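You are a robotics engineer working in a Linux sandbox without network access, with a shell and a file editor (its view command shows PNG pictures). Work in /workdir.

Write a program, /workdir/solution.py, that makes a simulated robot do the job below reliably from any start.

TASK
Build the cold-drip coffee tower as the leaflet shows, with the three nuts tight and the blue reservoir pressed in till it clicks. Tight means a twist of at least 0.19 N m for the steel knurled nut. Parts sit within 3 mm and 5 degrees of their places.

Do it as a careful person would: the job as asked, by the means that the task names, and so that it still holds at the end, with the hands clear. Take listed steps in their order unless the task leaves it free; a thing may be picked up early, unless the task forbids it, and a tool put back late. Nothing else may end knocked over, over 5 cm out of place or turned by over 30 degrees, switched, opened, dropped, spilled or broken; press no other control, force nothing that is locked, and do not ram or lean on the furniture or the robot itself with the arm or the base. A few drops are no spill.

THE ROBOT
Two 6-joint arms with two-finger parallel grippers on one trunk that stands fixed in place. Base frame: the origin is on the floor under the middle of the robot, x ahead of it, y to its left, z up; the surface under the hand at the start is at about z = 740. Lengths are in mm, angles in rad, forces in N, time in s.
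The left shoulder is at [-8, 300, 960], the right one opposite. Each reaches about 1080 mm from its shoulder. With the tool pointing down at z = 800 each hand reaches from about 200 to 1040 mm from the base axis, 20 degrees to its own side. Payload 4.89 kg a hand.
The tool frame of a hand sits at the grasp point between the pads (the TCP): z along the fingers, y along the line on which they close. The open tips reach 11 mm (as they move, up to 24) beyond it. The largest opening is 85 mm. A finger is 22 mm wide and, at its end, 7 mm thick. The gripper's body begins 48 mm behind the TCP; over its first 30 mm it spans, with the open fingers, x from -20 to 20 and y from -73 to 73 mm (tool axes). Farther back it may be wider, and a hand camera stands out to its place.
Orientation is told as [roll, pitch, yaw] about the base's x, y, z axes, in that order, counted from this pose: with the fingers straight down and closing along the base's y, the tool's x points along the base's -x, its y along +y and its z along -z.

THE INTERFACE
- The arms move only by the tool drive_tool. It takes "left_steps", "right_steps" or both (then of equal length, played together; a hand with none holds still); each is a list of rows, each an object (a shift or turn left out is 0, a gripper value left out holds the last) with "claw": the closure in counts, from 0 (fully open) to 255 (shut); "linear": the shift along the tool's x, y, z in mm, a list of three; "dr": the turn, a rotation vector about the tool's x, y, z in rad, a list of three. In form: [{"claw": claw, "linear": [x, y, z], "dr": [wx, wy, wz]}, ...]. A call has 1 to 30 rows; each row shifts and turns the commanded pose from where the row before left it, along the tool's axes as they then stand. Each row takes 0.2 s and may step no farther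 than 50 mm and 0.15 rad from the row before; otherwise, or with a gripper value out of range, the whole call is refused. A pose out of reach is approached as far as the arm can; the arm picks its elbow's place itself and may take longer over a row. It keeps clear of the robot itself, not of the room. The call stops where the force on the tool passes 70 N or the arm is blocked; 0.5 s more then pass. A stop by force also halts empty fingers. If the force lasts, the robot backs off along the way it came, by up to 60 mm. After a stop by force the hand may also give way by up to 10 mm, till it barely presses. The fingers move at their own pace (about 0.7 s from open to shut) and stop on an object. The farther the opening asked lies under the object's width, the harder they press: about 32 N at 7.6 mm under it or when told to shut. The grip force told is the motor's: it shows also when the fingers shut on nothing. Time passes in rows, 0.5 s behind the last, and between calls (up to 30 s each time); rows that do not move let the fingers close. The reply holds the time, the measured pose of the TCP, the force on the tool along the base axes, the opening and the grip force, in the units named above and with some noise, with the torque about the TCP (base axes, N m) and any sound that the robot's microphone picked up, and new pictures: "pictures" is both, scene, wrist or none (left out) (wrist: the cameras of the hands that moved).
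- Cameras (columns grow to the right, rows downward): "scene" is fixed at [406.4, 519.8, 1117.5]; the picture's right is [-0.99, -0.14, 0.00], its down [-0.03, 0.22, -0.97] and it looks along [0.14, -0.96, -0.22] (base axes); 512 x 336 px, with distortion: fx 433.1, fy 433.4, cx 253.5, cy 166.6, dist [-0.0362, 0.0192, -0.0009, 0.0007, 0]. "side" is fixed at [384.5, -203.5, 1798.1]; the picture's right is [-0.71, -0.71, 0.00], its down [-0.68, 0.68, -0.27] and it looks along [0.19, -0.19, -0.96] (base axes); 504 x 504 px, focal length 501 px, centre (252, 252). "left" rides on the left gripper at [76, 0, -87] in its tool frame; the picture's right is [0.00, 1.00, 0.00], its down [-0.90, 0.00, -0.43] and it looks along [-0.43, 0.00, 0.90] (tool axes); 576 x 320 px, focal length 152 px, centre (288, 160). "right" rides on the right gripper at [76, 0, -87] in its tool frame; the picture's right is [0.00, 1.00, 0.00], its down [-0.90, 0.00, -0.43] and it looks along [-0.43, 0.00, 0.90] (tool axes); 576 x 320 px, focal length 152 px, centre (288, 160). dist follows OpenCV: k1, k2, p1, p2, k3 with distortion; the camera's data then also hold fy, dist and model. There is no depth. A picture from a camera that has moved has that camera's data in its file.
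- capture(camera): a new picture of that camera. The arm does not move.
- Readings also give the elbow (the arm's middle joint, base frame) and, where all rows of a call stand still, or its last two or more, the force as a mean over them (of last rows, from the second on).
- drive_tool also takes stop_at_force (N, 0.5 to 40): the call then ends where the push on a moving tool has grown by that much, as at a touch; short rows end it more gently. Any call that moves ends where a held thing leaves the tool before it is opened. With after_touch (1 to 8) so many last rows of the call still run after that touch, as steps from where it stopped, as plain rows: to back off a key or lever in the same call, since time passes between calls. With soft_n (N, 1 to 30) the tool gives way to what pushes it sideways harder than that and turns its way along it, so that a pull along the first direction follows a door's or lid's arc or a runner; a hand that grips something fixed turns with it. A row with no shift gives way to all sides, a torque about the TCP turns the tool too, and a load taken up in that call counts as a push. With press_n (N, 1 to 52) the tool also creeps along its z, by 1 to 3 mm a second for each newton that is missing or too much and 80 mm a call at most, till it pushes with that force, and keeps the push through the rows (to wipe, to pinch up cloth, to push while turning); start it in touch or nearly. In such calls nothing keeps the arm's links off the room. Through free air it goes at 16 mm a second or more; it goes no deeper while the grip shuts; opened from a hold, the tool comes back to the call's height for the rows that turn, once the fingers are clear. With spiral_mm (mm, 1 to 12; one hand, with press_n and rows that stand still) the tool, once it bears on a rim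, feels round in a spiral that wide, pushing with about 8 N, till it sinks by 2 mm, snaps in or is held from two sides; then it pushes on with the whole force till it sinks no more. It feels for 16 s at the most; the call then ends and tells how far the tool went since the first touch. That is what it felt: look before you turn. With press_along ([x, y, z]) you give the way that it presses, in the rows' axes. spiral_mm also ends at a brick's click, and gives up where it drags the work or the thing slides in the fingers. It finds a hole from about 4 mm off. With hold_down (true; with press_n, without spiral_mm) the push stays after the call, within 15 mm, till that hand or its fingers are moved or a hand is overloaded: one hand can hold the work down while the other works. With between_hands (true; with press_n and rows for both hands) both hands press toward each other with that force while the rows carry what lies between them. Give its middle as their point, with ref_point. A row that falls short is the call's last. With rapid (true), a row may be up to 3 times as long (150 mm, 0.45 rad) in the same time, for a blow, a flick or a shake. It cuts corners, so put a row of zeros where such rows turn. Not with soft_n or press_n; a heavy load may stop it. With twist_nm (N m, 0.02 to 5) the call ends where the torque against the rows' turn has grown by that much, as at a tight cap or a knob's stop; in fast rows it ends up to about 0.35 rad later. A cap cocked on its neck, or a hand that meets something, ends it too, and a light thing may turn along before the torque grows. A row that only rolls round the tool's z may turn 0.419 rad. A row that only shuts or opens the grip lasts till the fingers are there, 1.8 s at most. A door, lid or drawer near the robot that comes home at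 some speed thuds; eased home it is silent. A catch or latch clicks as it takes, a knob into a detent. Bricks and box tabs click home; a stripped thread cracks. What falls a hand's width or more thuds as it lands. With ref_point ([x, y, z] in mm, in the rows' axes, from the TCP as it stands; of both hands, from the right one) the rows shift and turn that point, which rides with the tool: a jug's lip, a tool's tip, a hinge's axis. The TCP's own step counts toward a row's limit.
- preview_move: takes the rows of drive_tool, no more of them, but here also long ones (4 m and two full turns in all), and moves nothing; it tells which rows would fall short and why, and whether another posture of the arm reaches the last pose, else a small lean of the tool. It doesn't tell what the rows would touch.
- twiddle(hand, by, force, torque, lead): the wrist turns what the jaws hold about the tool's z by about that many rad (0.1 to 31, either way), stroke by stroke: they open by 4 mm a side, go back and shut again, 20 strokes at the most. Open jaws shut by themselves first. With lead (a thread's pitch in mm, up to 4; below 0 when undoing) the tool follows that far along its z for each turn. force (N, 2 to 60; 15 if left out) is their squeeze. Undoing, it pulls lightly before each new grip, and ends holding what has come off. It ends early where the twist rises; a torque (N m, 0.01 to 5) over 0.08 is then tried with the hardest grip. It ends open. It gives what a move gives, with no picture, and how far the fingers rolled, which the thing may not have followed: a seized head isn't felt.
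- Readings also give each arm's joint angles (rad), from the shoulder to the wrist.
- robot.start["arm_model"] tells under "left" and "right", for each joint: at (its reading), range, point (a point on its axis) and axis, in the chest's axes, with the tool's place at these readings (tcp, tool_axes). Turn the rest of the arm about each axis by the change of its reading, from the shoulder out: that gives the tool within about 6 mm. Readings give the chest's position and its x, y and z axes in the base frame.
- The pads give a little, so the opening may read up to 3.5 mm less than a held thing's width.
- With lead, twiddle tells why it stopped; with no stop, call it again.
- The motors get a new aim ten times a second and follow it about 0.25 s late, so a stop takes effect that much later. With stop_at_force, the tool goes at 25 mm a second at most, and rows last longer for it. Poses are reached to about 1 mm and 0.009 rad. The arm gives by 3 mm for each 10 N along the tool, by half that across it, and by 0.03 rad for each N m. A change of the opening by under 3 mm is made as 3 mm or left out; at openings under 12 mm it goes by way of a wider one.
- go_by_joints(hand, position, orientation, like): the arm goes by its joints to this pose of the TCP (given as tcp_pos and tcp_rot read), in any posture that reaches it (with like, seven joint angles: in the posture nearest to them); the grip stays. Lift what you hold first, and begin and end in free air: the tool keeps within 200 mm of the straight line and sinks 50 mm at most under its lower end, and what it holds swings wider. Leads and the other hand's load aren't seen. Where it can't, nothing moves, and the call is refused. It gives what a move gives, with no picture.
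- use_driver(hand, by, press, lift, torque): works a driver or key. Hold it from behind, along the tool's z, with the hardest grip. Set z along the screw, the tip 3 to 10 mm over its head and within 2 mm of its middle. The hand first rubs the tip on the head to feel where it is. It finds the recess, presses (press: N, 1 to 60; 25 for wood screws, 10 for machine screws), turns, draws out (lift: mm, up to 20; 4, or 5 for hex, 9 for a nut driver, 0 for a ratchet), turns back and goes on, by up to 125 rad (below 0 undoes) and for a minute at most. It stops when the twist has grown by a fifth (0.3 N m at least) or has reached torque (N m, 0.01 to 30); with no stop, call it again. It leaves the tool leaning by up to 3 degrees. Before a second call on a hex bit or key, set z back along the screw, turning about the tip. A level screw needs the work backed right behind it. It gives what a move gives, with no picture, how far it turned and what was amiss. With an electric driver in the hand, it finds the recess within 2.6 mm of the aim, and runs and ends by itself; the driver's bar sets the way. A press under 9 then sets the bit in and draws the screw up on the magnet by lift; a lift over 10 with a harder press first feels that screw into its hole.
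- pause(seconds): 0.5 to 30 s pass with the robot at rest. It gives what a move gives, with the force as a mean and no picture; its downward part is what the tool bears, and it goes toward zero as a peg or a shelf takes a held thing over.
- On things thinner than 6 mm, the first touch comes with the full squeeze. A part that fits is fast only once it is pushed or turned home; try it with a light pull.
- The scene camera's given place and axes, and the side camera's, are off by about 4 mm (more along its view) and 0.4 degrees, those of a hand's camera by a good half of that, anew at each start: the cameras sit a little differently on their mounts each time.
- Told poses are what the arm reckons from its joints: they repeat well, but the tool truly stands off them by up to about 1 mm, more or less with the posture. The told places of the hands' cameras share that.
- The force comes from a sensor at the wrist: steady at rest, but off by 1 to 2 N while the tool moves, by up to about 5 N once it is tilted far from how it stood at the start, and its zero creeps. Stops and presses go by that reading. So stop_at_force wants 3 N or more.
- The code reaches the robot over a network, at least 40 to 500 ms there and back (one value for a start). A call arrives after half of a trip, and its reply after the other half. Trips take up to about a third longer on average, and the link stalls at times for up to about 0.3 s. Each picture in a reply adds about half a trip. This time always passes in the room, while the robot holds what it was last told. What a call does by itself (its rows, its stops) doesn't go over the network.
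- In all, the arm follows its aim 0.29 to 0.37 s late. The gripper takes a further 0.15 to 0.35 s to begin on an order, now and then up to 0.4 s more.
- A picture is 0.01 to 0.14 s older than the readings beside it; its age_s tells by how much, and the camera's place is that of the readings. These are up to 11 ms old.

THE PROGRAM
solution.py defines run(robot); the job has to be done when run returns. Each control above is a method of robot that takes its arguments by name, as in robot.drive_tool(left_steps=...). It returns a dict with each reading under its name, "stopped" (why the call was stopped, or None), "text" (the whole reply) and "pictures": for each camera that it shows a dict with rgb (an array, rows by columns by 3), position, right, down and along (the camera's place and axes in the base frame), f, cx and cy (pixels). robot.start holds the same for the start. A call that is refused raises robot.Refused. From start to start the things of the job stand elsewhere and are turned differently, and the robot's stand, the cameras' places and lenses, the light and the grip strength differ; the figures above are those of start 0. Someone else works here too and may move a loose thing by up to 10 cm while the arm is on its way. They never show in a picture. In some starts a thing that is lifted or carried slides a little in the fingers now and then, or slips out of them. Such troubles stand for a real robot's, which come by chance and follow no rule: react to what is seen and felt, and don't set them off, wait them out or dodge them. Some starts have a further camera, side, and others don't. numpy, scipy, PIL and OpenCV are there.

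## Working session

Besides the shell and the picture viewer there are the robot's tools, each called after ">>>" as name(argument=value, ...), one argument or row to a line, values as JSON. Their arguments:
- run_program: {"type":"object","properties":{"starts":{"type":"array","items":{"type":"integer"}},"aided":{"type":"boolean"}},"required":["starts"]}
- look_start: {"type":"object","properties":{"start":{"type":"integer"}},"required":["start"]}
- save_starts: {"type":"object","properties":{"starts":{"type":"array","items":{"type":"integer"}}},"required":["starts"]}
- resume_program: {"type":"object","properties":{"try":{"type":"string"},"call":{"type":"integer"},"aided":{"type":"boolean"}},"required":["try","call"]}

Start 0 reads:
time: 0.0
left_tcp_pos: [560.2, -16.5, 1018.9]
left_tcp_rot: [0.0, 0.0, 0.002]
left_force: [0.0, 0.0, 0.0]
left_moment: [0.0, 0.0, 0.0]
left_finger_gap: 85.2
left_grip_force: 0.0
left_joint angles: [0.515, 0.408, 0.0, 1.393, 1.801, 1.571, 0.515]
left_elbow: [203.2, 331.1, 1350.0]
right_tcp_pos: [434.1, -493.5, 1054.4]
right_tcp_rot: [-0.002, 0.0, 0.0]
right_force: [0.0, 0.0, 0.0]
right_moment: [0.0, 0.0, 0.0]
right_finger_gap: 85.2
right_grip_force: 0.0
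right_joint angles: [-0.553, -0.309, 0.0, 2.056, 1.747, 1.571, -0.553]
right_elbow: [-46.0, -345.9, 1364.9]
chest position: [-0.0, 0.0, 959.9]
chest axes: [[1.0, 0.0004, 0.0], [-0.0004, 1.0, 0.0], [0.0, 0.0, 1.0]]
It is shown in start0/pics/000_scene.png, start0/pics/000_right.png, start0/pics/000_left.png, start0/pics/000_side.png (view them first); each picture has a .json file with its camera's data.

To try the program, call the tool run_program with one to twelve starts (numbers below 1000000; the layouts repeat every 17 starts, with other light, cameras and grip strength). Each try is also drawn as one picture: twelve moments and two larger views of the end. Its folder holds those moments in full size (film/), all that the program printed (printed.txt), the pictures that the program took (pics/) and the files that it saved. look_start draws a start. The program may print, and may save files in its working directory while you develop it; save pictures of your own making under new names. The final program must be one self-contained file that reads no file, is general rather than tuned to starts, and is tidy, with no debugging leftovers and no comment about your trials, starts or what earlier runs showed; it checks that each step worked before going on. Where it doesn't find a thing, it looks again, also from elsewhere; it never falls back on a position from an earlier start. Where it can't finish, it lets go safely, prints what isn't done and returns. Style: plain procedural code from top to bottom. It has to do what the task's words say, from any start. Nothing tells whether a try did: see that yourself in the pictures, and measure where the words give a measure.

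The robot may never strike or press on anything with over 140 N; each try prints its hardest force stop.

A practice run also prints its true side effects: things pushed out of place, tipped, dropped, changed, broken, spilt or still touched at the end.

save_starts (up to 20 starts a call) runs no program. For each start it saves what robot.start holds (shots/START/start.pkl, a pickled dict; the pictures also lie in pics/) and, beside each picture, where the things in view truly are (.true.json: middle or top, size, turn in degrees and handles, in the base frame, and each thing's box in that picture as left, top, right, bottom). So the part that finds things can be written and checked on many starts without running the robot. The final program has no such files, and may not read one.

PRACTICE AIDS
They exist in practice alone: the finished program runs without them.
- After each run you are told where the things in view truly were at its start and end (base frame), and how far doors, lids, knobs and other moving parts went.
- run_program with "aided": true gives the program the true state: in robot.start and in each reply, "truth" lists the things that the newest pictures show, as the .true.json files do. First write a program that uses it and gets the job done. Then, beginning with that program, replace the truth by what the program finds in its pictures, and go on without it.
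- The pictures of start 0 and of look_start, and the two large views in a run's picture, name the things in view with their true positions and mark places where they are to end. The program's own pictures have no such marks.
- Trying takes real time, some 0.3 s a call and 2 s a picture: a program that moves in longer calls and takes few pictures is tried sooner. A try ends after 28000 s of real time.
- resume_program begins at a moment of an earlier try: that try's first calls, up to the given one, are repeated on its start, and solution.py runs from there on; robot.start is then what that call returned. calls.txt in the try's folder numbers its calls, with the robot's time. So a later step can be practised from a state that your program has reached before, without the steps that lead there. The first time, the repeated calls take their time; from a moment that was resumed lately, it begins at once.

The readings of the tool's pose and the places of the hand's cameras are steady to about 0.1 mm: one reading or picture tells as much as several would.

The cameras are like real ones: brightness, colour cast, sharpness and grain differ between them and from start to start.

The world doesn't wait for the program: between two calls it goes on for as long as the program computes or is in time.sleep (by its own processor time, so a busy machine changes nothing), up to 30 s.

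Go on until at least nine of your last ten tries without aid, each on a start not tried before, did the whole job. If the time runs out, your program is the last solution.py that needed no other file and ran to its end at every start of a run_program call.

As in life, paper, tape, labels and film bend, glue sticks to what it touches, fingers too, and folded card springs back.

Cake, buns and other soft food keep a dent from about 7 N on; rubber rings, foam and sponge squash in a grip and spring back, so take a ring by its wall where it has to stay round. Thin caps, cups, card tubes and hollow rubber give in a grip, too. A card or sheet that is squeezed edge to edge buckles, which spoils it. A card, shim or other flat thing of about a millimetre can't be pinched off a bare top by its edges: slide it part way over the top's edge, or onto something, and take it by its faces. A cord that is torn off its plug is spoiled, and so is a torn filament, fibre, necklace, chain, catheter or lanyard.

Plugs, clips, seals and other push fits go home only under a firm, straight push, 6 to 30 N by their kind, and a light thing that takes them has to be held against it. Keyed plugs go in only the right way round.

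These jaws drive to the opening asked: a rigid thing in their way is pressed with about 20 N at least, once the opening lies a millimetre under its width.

```bash
cd /workdir; ls -laR . | head -50; cat start0/pics/*.json
```

```text
.:
total 16
drwxr-xr-x  4 agent agent 4096 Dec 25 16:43 .
drwxr-xr-x 22 root  root  4096 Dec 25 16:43 ..
drwxr-xr-x  2 agent agent 4096 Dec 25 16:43 pics
drwxr-xr-x  3 agent agent 4096 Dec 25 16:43 start0

./pics:
total 8
drwxr-xr-x 2 agent agent 4096 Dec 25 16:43 .
drwxr-xr-x 4 agent agent 4096 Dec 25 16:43 ..

./start0:
total 12
drwxr-xr-x 3 agent agent 4096 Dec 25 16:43 .
drwxr-xr-x 4 agent agent 4096 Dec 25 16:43 ..
drwxr-xr-x 2 agent agent 4096 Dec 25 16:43 pics

./start0/pics:
total 1236
drwxr-xr-x 2 agent agent   4096 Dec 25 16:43 .
drwxr-xr-x 3 agent agent   4096 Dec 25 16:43 ..
-rw-r--r-- 1 agent agent    193 Jan  1  1970 000_left.json
-rw-r--r-- 1 agent agent 291348 Jan  1  1970 000_left.png
-rw-r--r-- 1 agent agent    196 Jan  1  1970 000_right.json
-rw-r--r-- 1 agent agent 279170 Jan  1  1970 000_right.png
-rw-r--r-- 1 agent agent    275 Jan  1  1970 000_scene.json
-rw-r--r-- 1 agent agent 259988 Jan  1  1970 000_scene.png
-rw-r--r-- 1 agent agent    198 Jan  1  1970 000_side.json
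-rw-r--r-- 1 agent agent 400122 Jan  1  1970 000_side.png
{"position": [485.0, -17.5, 1107.4], "right": [0.0001, 1.0, 0.0005], "down": [0.9029, -0.0004, 0.4298], "along": [0.4298, 0.0004, -0.9029], "f": 151.9, "cx": 288.0, "cy": 160.0, "age_s": 0.053}{"position": [357.9, -493.2, 1141.5], "right": [0.0016, 1.0, -0.0003], "down": [0.9029, -0.0012, 0.4298], "along": [0.4298, -0.0009, -0.9029], "f": 151.9, "cx": 288.0, "cy": 160.0, "age_s": 0.044}{"position": [406.4, 519.8, 1117.5], "right": [-0.9895, -0.1444, 0.0], "down": [-0.0324, 0.2218, -0.9745], "along": [0.1407, -0.9643, -0.2242], "f": 433.1, "cx": 253.5, "cy": 166.6, "fy": 433.4, "dist": [-0.0362, 0.0192, -0.0009, 0.0007, 0], "model": "radial", "age_s": 0.06}{"position": [384.5, -203.5, 1798.1], "right": [-0.7091, -0.7051, 0.0], "down": [-0.6786, 0.6824, -0.2716], "along": [0.1915, -0.1926, -0.9624], "f": 501.1, "cx": 252.0, "cy": 252.0, "age_s": 0.096}
```

View /workdir/start0/pics/000_scene.png

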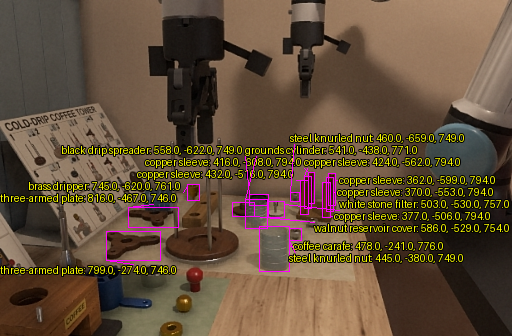

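View /workdir/start0/pics/000_right.png

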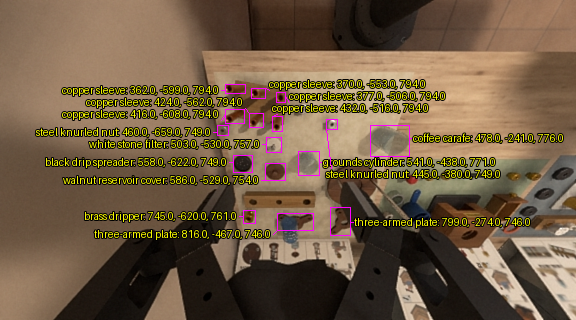

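View /workdir/start0/pics/000_left.png

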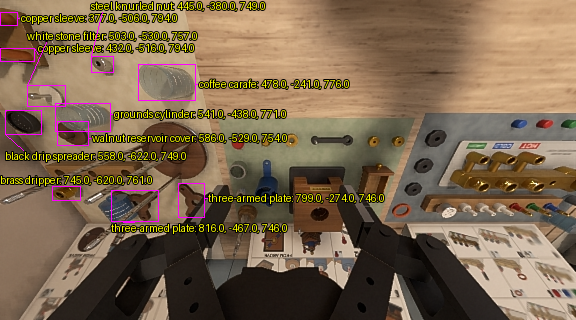

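View /workdir/start0/pics/000_side.png

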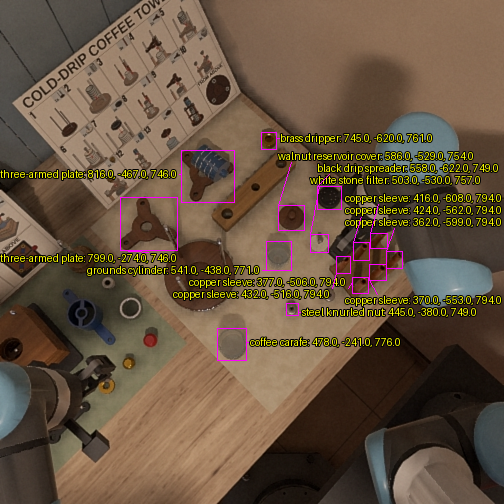

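>>> save_starts(
  starts=[0,1,2,3,4,5,6,7,8,9,10,11,12,13,14,15,16],
)

```text
shots/0: start.pkl, pics/000_scene.true.json, pics/000_right.true.json, pics/000_left.true.json, pics/000_side.true.json
shots/1: start.pkl, pics/000_scene.true.json, pics/000_right.true.json, pics/000_left.true.json, pics/000_side.true.json
shots/2: start.pkl, pics/000_scene.true.json, pics/000_right.true.json, pics/000_left.true.json, pics/000_side.true.json
shots/3: start.pkl, pics/000_scene.true.json, pics/000_right.true.json, pics/000_left.true.json, pics/000_side.true.json
shots/4: start.pkl, pics/000_scene.true.json, pics/000_right.true.json, pics/000_left.true.json, pics/000_side.true.json
shots/5: start.pkl, pics/000_scene.true.json, pics/000_right.true.json, pics/000_left.true.json, pics/000_side.true.json
shots/6: start.pkl, pics/000_scene.true.json, pics/000_right.true.json, pics/000_left.true.json, pics/000_side.true.json
shots/7: start.pkl, pics/000_scene.true.json, pics/000_right.true.json, pics/000_left.true.json, pics/000_side.true.json
shots/8: start.pkl, pics/000_scene.true.json, pics/000_right.true.json, pics/000_left.true.json, pics/000_side.true.json
shots/9: start.pkl, pics/000_scene.true.json, pics/000_right.true.json, pics/000_left.true.json, pics/000_side.true.json
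shots/10: start.pkl, pics/000_scene.true.json, pics/000_right.true.json, pics/000_left.true.json, pics/000_side.true.json
shots/11: start.pkl, pics/000_scene.true.json, pics/000_right.true.json, pics/000_left.true.json, pics/000_side.true.json
shots/12: start.pkl, pics/000_scene.true.json, pics/000_right.true.json, pics/000_left.true.json, pics/000_side.true.json
shots/13: start.pkl, pics/000_scene.true.json, pics/000_right.true.json, pics/000_left.true.json, pics/000_side.true.json
shots/14: start.pkl, pics/000_scene.true.json, pics/000_right.true.json, pics/000_left.true.json, pics/000_side.true.json
shots/15: start.pkl, pics/000_scene.true.json, pics/000_right.true.json, pics/000_left.true.json, pics/000_side.true.json
shots/16: start.pkl, pics/000_scene.true.json, pics/000_right.true.json, pics/000_left.true.json, pics/000_side.true.json
```

```bash
cd /workdir; ls -R shots | head -60; ls pics | head; nproc; free -g; python3 -V; python3 -c "import cv2, scipy, numpy; print(cv2.__version__, scipy.__version__, numpy.__version__)"; pip list 2>/dev/null
```

```text
shots:
0
1
10
11
12
13
14
15
16
2
3
4
5
6
7
8
9

shots/0:
pics
start.pkl

shots/0/pics:
000_left.json
000_left.png
000_left.true.json
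000_right.json
000_right.png
000_right.true.json
000_scene.json
000_scene.png
000_scene.true.json
000_side.json
000_side.png
000_side.true.json

shots/1:
pics
start.pkl

shots/1/pics:
000_left.json
000_left.png
000_left.true.json
000_right.json
000_right.png
000_right.true.json
000_scene.json
000_scene.png
000_scene.true.json
000_side.json
000_side.png
000_side.true.json

shots/10:
pics
start.pkl

shots/10/pics:
2
               total        used        free      shared  buff/cache   available
Mem:               3           0           3           0           0           3
Swap:              0           0           0
Python 3.13.15
4.12.0 1.16.1 2.3.5
```

```bash
cd /workdir; cat shots/0/pics/000_side.true.json; echo; cat shots/0/pics/000_scene.true.json | head -c 1500; python3 -c "
import pickle
d=pickle.load(open('shots/0/start.pkl','rb'))
for k,v in d.items():
    if k=='pictures':
        for c,p in v.items(): print(c,{a:(b if a!='rgb' else b.shape) for a,b in p.items()})
    else: print(k,v)
"
```

```text
{"time_s": 0.0, "things": [{"name": "coffee carafe", "centre": [478.0, -241.0, 776.0], "size": [56.0, 56.0, 72.0], "yaw": -156.0, "tilt": 0, "foot_top_z": [740.0, 812.0], "box": [217, 328, 246, 360]}, {"name": "copper sleeve", "centre": [377.0, -506.0, 794.0], "size": [16.0, 16.0, 84.0], "yaw": -100.0, "tilt": 0, "foot_top_z": [752.0, 836.0], "box": [352, 277, 368, 293]}, {"name": "copper sleeve", "centre": [370.0, -553.0, 794.0], "size": [16.0, 16.0, 84.0], "yaw": -100.0, "tilt": 0, "foot_top_z": [752.0, 836.0], "box": [369, 264, 386, 280]}, {"name": "copper sleeve", "centre": [362.0, -599.0, 794.0], "size": [16.0, 16.0, 84.0], "yaw": -100.0, "tilt": 0, "foot_top_z": [752.0, 836.0], "box": [386, 251, 402, 268]}, {"name": "three-armed plate", "centre": [799.0, -274.0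, 746.0], "size": [125.0, 112.0, 12.0], "yaw": -4.0, "tilt": 0, "foot_top_z": [740.0, 752.0], "box": [120, 197, 177, 250]}, {"name": "copper sleeve", "centre": [432.0, -516.0, 794.0], "size": [16.0, 16.0, 84.0], "yaw": -100.0, "tilt": 0, "foot_top_z": [752.0, 836.0], "box": [336, 256, 350, 273]}, {"name": "copper sleeve", "centre": [424.0, -562.0, 794.0], "size": [16.0, 16.0, 84.0], "yaw": -100.0, "tilt": 0, "foot_top_z": [752.0, 836.0], "box": [353, 242, 369, 260]}, {"name": "copper sleeve", "centre": [416.0, -608.0, 794.0], "size": [16.0, 16.0, 84.0], "yaw": -100.0, "tilt": 0, "foot_top_z": [752.0, 836.0], "box": [370, 233, 387, 248]}, {"name": "three-armed plate", "centre": [816.0, -467.0, 746.0], "size": [125.0, 112.0, 12.0], "yaw": -92.0, "tilt": 0, "foot_top_z": [740.0, 752.0], "box": [181, 150, 234, 202]}, {"name": "grounds cylinder", "centre": [541.0, -438.0, 771.0], "size": [50.0, 50.0, 62.0], "yaw": -109.0, "tilt": 0, "foot_top_z": [740.0, 802.0], "box": [266, 241, 291, 270]}, {"name": "white stone filter", "centre": [503.0, -530.0, 757.0], "size": [41.0, 41.0, 35.0], "yaw": -71.0, "tilt": 0, "foot_top_z": [740.0, 775.0], "box": [310, 234, 328, 252]}, {"name": "black drip spreader", "centre": [558.0, -622.0, 749.0], "size": [52.0, 52.0, 18.0], "yaw": -128.0, "tilt": 0, "foot_top_z": [740.0, 758.0], "box": [317, 186, 341, 209]}, {"name": "brass dripper", "centre": [745.0, -620.0, 761.0], "size": [34.0, 34.0, 42.0], "yaw": 59.0, "tilt": 0, "foot_top_z": [740.0, 782.0], "box": [261, 132, 276, 149]}, {"name": "walnut reservoir cover", "centre": [586.0, -529.0, 754.0], "size": [58.0, 58.0, 28.0], "yaw": -72.0, "tilt": 0, "foot_top_z": [740.0, 768.0], "box": [278, 205, 304, 230]}, {"name": "steel knurled nut", "centre": [460.0, -659.0, 749.0], "size": [25.0, 25.0, 19.0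], "yaw": 174.0, "tilt": 0, "foot_top_z": [740.0, 759.0]}, {"name": "steel knurled nut", "centre": [445.0, -380.0, 749.0], "size": [25.0, 25.0, 19.0], "yaw": 60.0, "tilt": 0, "foot_top_z": [740.0, 759.0], "box": [286, 303, 298, 315]}]}
{"time_s": 0.0, "things": [{"name": "coffee carafe", "centre": [478.0, -241.0, 776.0], "size": [56.0, 56.0, 72.0], "yaw": -156.0, "tilt": 0, "foot_top_z": [740.0, 812.0], "box": [259, 226, 289, 271]}, {"name": "copper sleeve", "centre": [377.0, -506.0, 794.0], "size": [16.0, 16.0, 84.0], "yaw": -100.0, "tilt": 0, "foot_top_z": [752.0, 836.0], "box": [322, 182, 330, 217]}, {"name": "copper sleeve", "centre": [370.0, -553.0, 794.0], "size": [16.0, 16.0, 84.0], "yaw": -100.0, "tilt": 0, "foot_top_z": [752.0, 836.0], "box": [326, 177, 333, 211]}, {"name": "copper sleeve", "centre": [362.0, -599.0, 794.0], "size": [16.0, 16.0, 84.0], "yaw": -100.0, "tilt": 0, "foot_top_z": [752.0, 836.0], "box": [328, 173, 335, 205]}, {"name": "three-armed plate", "centre": [799.0, -274.0, 746.0], "size": [125.0, 112.0, 12.0], "yaw": -4.0, "tilt": 0, "foot_top_z": [740.0, 752.0], "box": [106, 231, 160, 260]}, {"name": "copper sleeve", "centre": [432.0, -516.0, 794.0], "size": [16.0, 16.0, 84.0], "yaw": -100.0, "tilt": 0, "foot_top_z": [752.0, 836.0], "box": [300, 180, 308, 214]}, {"name": "copper sleeve", "centre": [424.0, -562.0, 794.0], "size": [16.0, 16.0, 84.0], "yaw": -100.0, "tilt": 0, "foot_top_z": [752.0, 836.0], "box": [304, 176, 311, 208]}, {"name": "copper sleeve", "centre": [416.0, -608.0, 794.0], "size": [16.0, 16.0, 84.0], "yaw": -100.0, "tilt": 0, "foot_top_z": [752.0, 836.0], "box": [308, 172, 314, 203]}, {"name": "three-armed plate", "centre": [816.0, -467.0, 746.0], "size": [125.stopped None
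text time: 0.0
left_tcp_pos: [560.2, -16.5, 1018.9]
left_tcp_rot: [0.0, 0.0, 0.002]
left_force: [0.0, 0.0, 0.0]
left_moment: [0.0, 0.0, 0.0]
left_finger_gap: 85.2
left_grip_force: 0.0
left_joint angles: [0.515, 0.408, 0.0, 1.393, 1.801, 1.571, 0.515]
left_elbow: [203.2, 331.1, 1350.0]
right_tcp_pos: [434.1, -493.5, 1054.4]
right_tcp_rot: [-0.002, 0.0, 0.0]
right_force: [0.0, 0.0, 0.0]
right_moment: [0.0, 0.0, 0.0]
right_finger_gap: 85.2
right_grip_force: 0.0
right_joint angles: [-0.553, -0.309, 0.0, 2.056, 1.747, 1.571, -0.553]
right_elbow: [-46.0, -345.9, 1364.9]
chest position: [-0.0, 0.0, 959.9]
chest axes: [[1.0, 0.0004, 0.0], [-0.0004, 1.0, 0.0], [0.0, 0.0, 1.0]]
time 0.0
left_tcp_pos [560.2, -16.5, 1018.9]
left_tcp_rot [0.0, 0.0, 0.002]
left_force [0.0, 0.0, 0.0]
left_moment [0.0, 0.0, 0.0]
left_finger_gap 85.2
left_grip_force 0.0
left_joint angles [0.515, 0.408, 0.0, 1.393, 1.801, 1.571, 0.515]
left_elbow [203.2, 331.1, 1350.0]
right_tcp_pos [434.1, -493.5, 1054.4]
right_tcp_rot [-0.002, 0.0, 0.0]
right_force [0.0, 0.0, 0.0]
right_moment [0.0, 0.0, 0.0]
right_finger_gap 85.2
right_grip_force 0.0
right_joint angles [-0.553, -0.309, 0.0, 2.056, 1.747, 1.571, -0.553]
right_elbow [-46.0, -345.9, 1364.9]
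chest position [-0.0, 0.0, 959.9]
chest axes [[1.0, 0.0004, 0.0], [-0.0004, 1.0, 0.0], [0.0, 0.0, 1.0]]
scene {'position': array([ 406.4,  519.8, 1117.5]), 'right': array([-0.9895, -0.1444,  0.    ]), 'down': array([-0.0324,  0.2218, -0.9745]), 'along': array([ 0.1407, -0.9643, -0.2242]), 'f': 433.1, 'cx': 253.5, 'cy': 166.6, 'fy': 433.4, 'dist': array([-0.0362,  0.0192, -0.0009,  0.0007,  0.    ]), 'model': 'radial', 'age_s': 0.06, 'rgb': (336, 512, 3)}
right {'position': array([ 357.9, -493.2, 1141.5]), 'right': array([ 1.6e-03,  1.0e+00, -3.0e-04]), 'down': array([ 0.9029, -0.0012,  0.4298]), 'along': array([ 4.298e-01, -9.000e-04, -9.029e-01]), 'f': 151.9, 'cx': 288.0, 'cy': 160.0, 'age_s': 0.044, 'rgb': (320, 576, 3)}
left {'position': array([ 485. ,  -17.5, 1107.4]), 'right': array([1.e-04, 1.e+00, 5.e-04]), 'down': array([ 9.029e-01, -4.000e-04,  4.298e-01]), 'along': array([ 4.298e-01,  4.000e-04, -9.029e-01]), 'f': 151.9, 'cx': 288.0, 'cy': 160.0, 'age_s': 0.053, 'rgb': (320, 576, 3)}
side {'position': array([ 384.5, -203.5, 1798.1]), 'right': array([-0.7091, -0.7051,  0.    ]), 'down': array([-0.6786,  0.6824, -0.2716]), 'along': array([ 0.1915, -0.1926, -0.9624]), 'f': 501.1, 'cx': 252.0, 'cy': 252.0, 'age_s': 0.096, 'rgb': (504, 504, 3)}
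arm_model {'left': {'at': [0.5147, 0.40788, 0.0, 1.39207, 1.80048, 1.57097, 0.51505], 'range': [[-2.96706, 2.96706], [-1.65806, 1.95477], [0.0, 0.0], [0.03491, 2.86234], [-1.15192, 4.76475], [-2.96706, 2.96706], [-3.05433, 3.05433]], 'point': [[60.0, 420.0, 0.0], [-7.9, 299.9, 0.0], [-7.9, 299.9, 0.0], [203.3, 330.9, 390.1], [535.6, 143.0, 301.0], [473.1, 32.5, 301.0], [560.2, -16.8, 201.1]], 'axis': [[0.0, 0.0, -1.0], [0.4922, 0.8705, 0.0], [0.0, 0.0, 0.0], [0.4922, 0.8705, 0.0], [-0.4922, -0.8705, 0.0], [0.8705, -0.4922, 0.0004], [-0.0004, 0.0001, 1.0]], 'slides': [False, False, False, False, False, False, False], 'tcp': [560.3, -16.8, 59.0], 'tool_axes': [[-1.0, -0.0005, -0.0004], [-0.0005, 1.0, -0.0001], [0.0004, -0.0001, -1.0]]}, 'right': {'at': [-0.55362, -0.30927, 0.0, 2.05582, 1.74777, 1.57115, -0.55275], 'range': [[-2.96706, 2.96706], [-1.65806, 1.95477], [0.0, 0.0], [0.03491, 2.86234], [-1.15192, 4.76475], [-2.96706, 2.96706], [-3.05433, 3.05433]], 'point': [[60.0, -420.0, 0.0], [132.6, -302.6, 0.0], [132.6, -302.6, 0.0], [-46.3, -346.0, 404.8], [282.0, -549.0, 336.3], [348.7, -440.9, 336.3], [433.9, -493.6, 236.4]], 'axis': [[0.0, 0.0, 1.0], [0.5258, 0.8506, 0.0], [0.0, 0.0, 0.0], [0.5258, 0.8506, 0.0], [-0.5258, -0.8506, 0.0], [-0.8506, 0.5258, -0.0012], [0.0008, -0.0009, -1.0]], 'slides': [False, False, False, False, False, False, False], 'tcp': [434.0, -493.7, 94.4], 'tool_axes': [[-1.0, 0.0008, -0.0008], [0.0008, 1.0, -0.0009], [0.0008, -0.0009, -1.0]]}}
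```

```bash
cd /workdir; mkdir -p v; python3 -c "
import cv2
for n in ['side','scene','right','left']:
    a=cv2.imread(f'shots/0/pics/000_{n}.png')
    cv2.imwrite(f'v/s0_{n}.png',cv2.resize(a,None,fx=2.5,fy=2.5,interpolation=cv2.INTER_CUBIC))
"
```

```text
(no output)
```

View /workdir/v/s0_side.png

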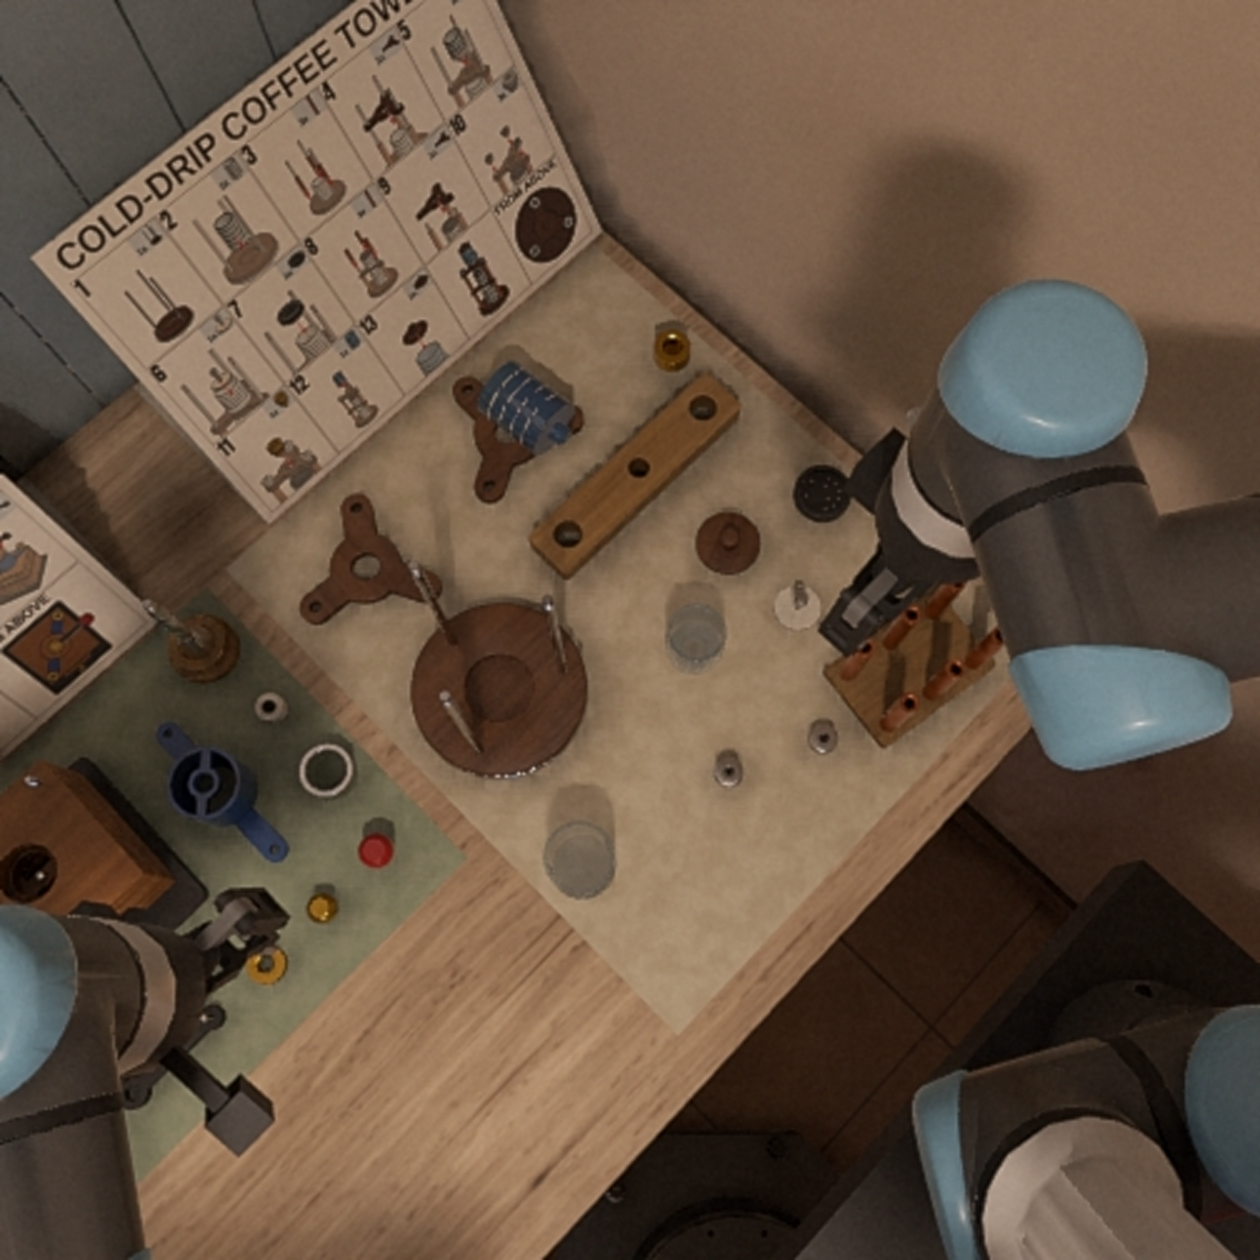

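View /workdir/v/s0_scene.png

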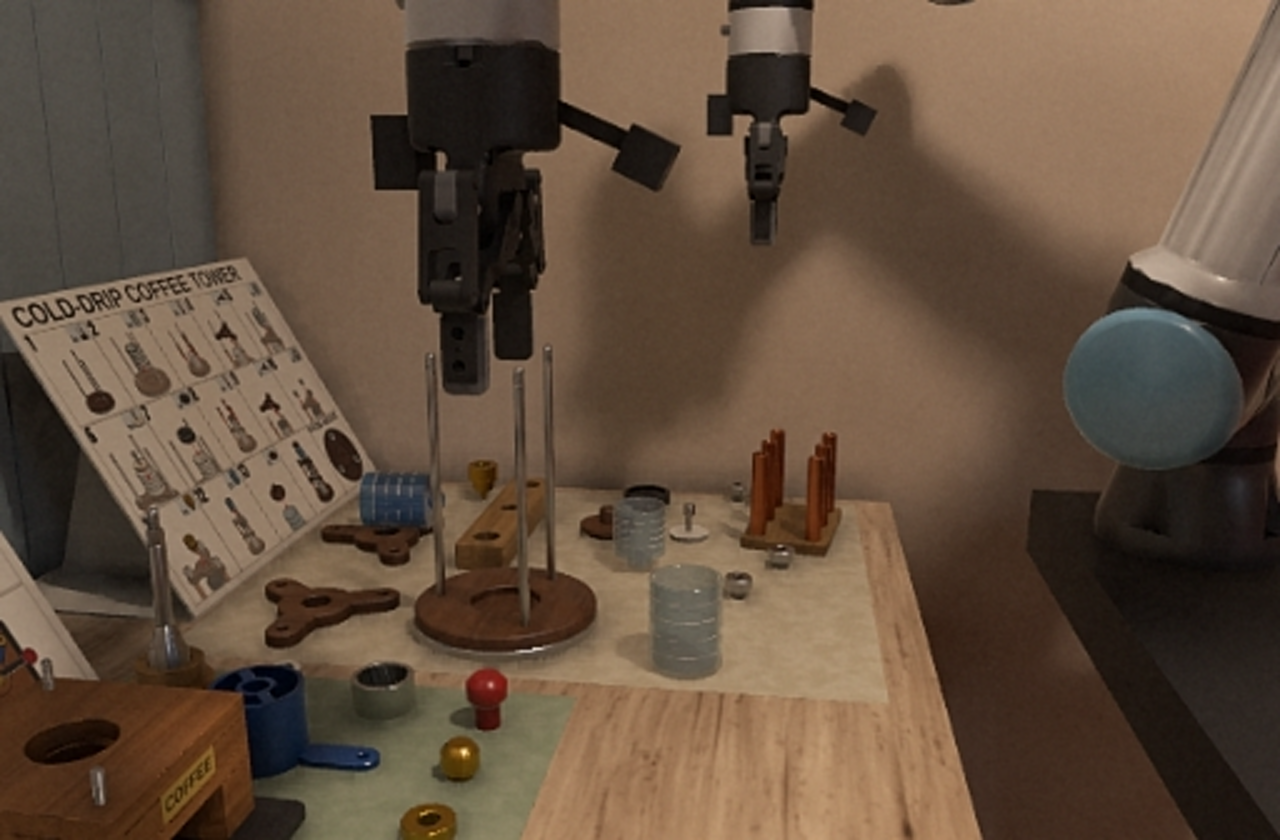

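```bash
cd /workdir; python3 -c "
import cv2, numpy as np
ims=[]
for s in range(17):
    a=cv2.imread(f'shots/{s}/pics/000_side.png')
    cv2.putText(a,str(s),(5,25),0,1,(0,255,255),2)
    ims.append(a)
for k in range(2):
    sub=ims[k*9:k*9+9]
    while len(sub)<9: sub.append(np.zeros_like(ims[0]))
    print([i.shape for i in sub])
    sub=[cv2.resize(i,(504,504)) for i in sub]
    cv2.imwrite(f'v/sides{k}.png',np.vstack([np.hstack(sub[i*3:i*3+3]) for i in range(3)]))
"
```

```text
[(504, 504, 3), (504, 504, 3), (504, 504, 3), (504, 504, 3), (504, 504, 3), (504, 504, 3), (504, 504, 3), (504, 504, 3), (504, 504, 3)]
[(504, 504, 3), (504, 504, 3), (504, 504, 3), (504, 504, 3), (504, 504, 3), (504, 504, 3), (504, 504, 3), (504, 504, 3), (504, 504, 3)]
```

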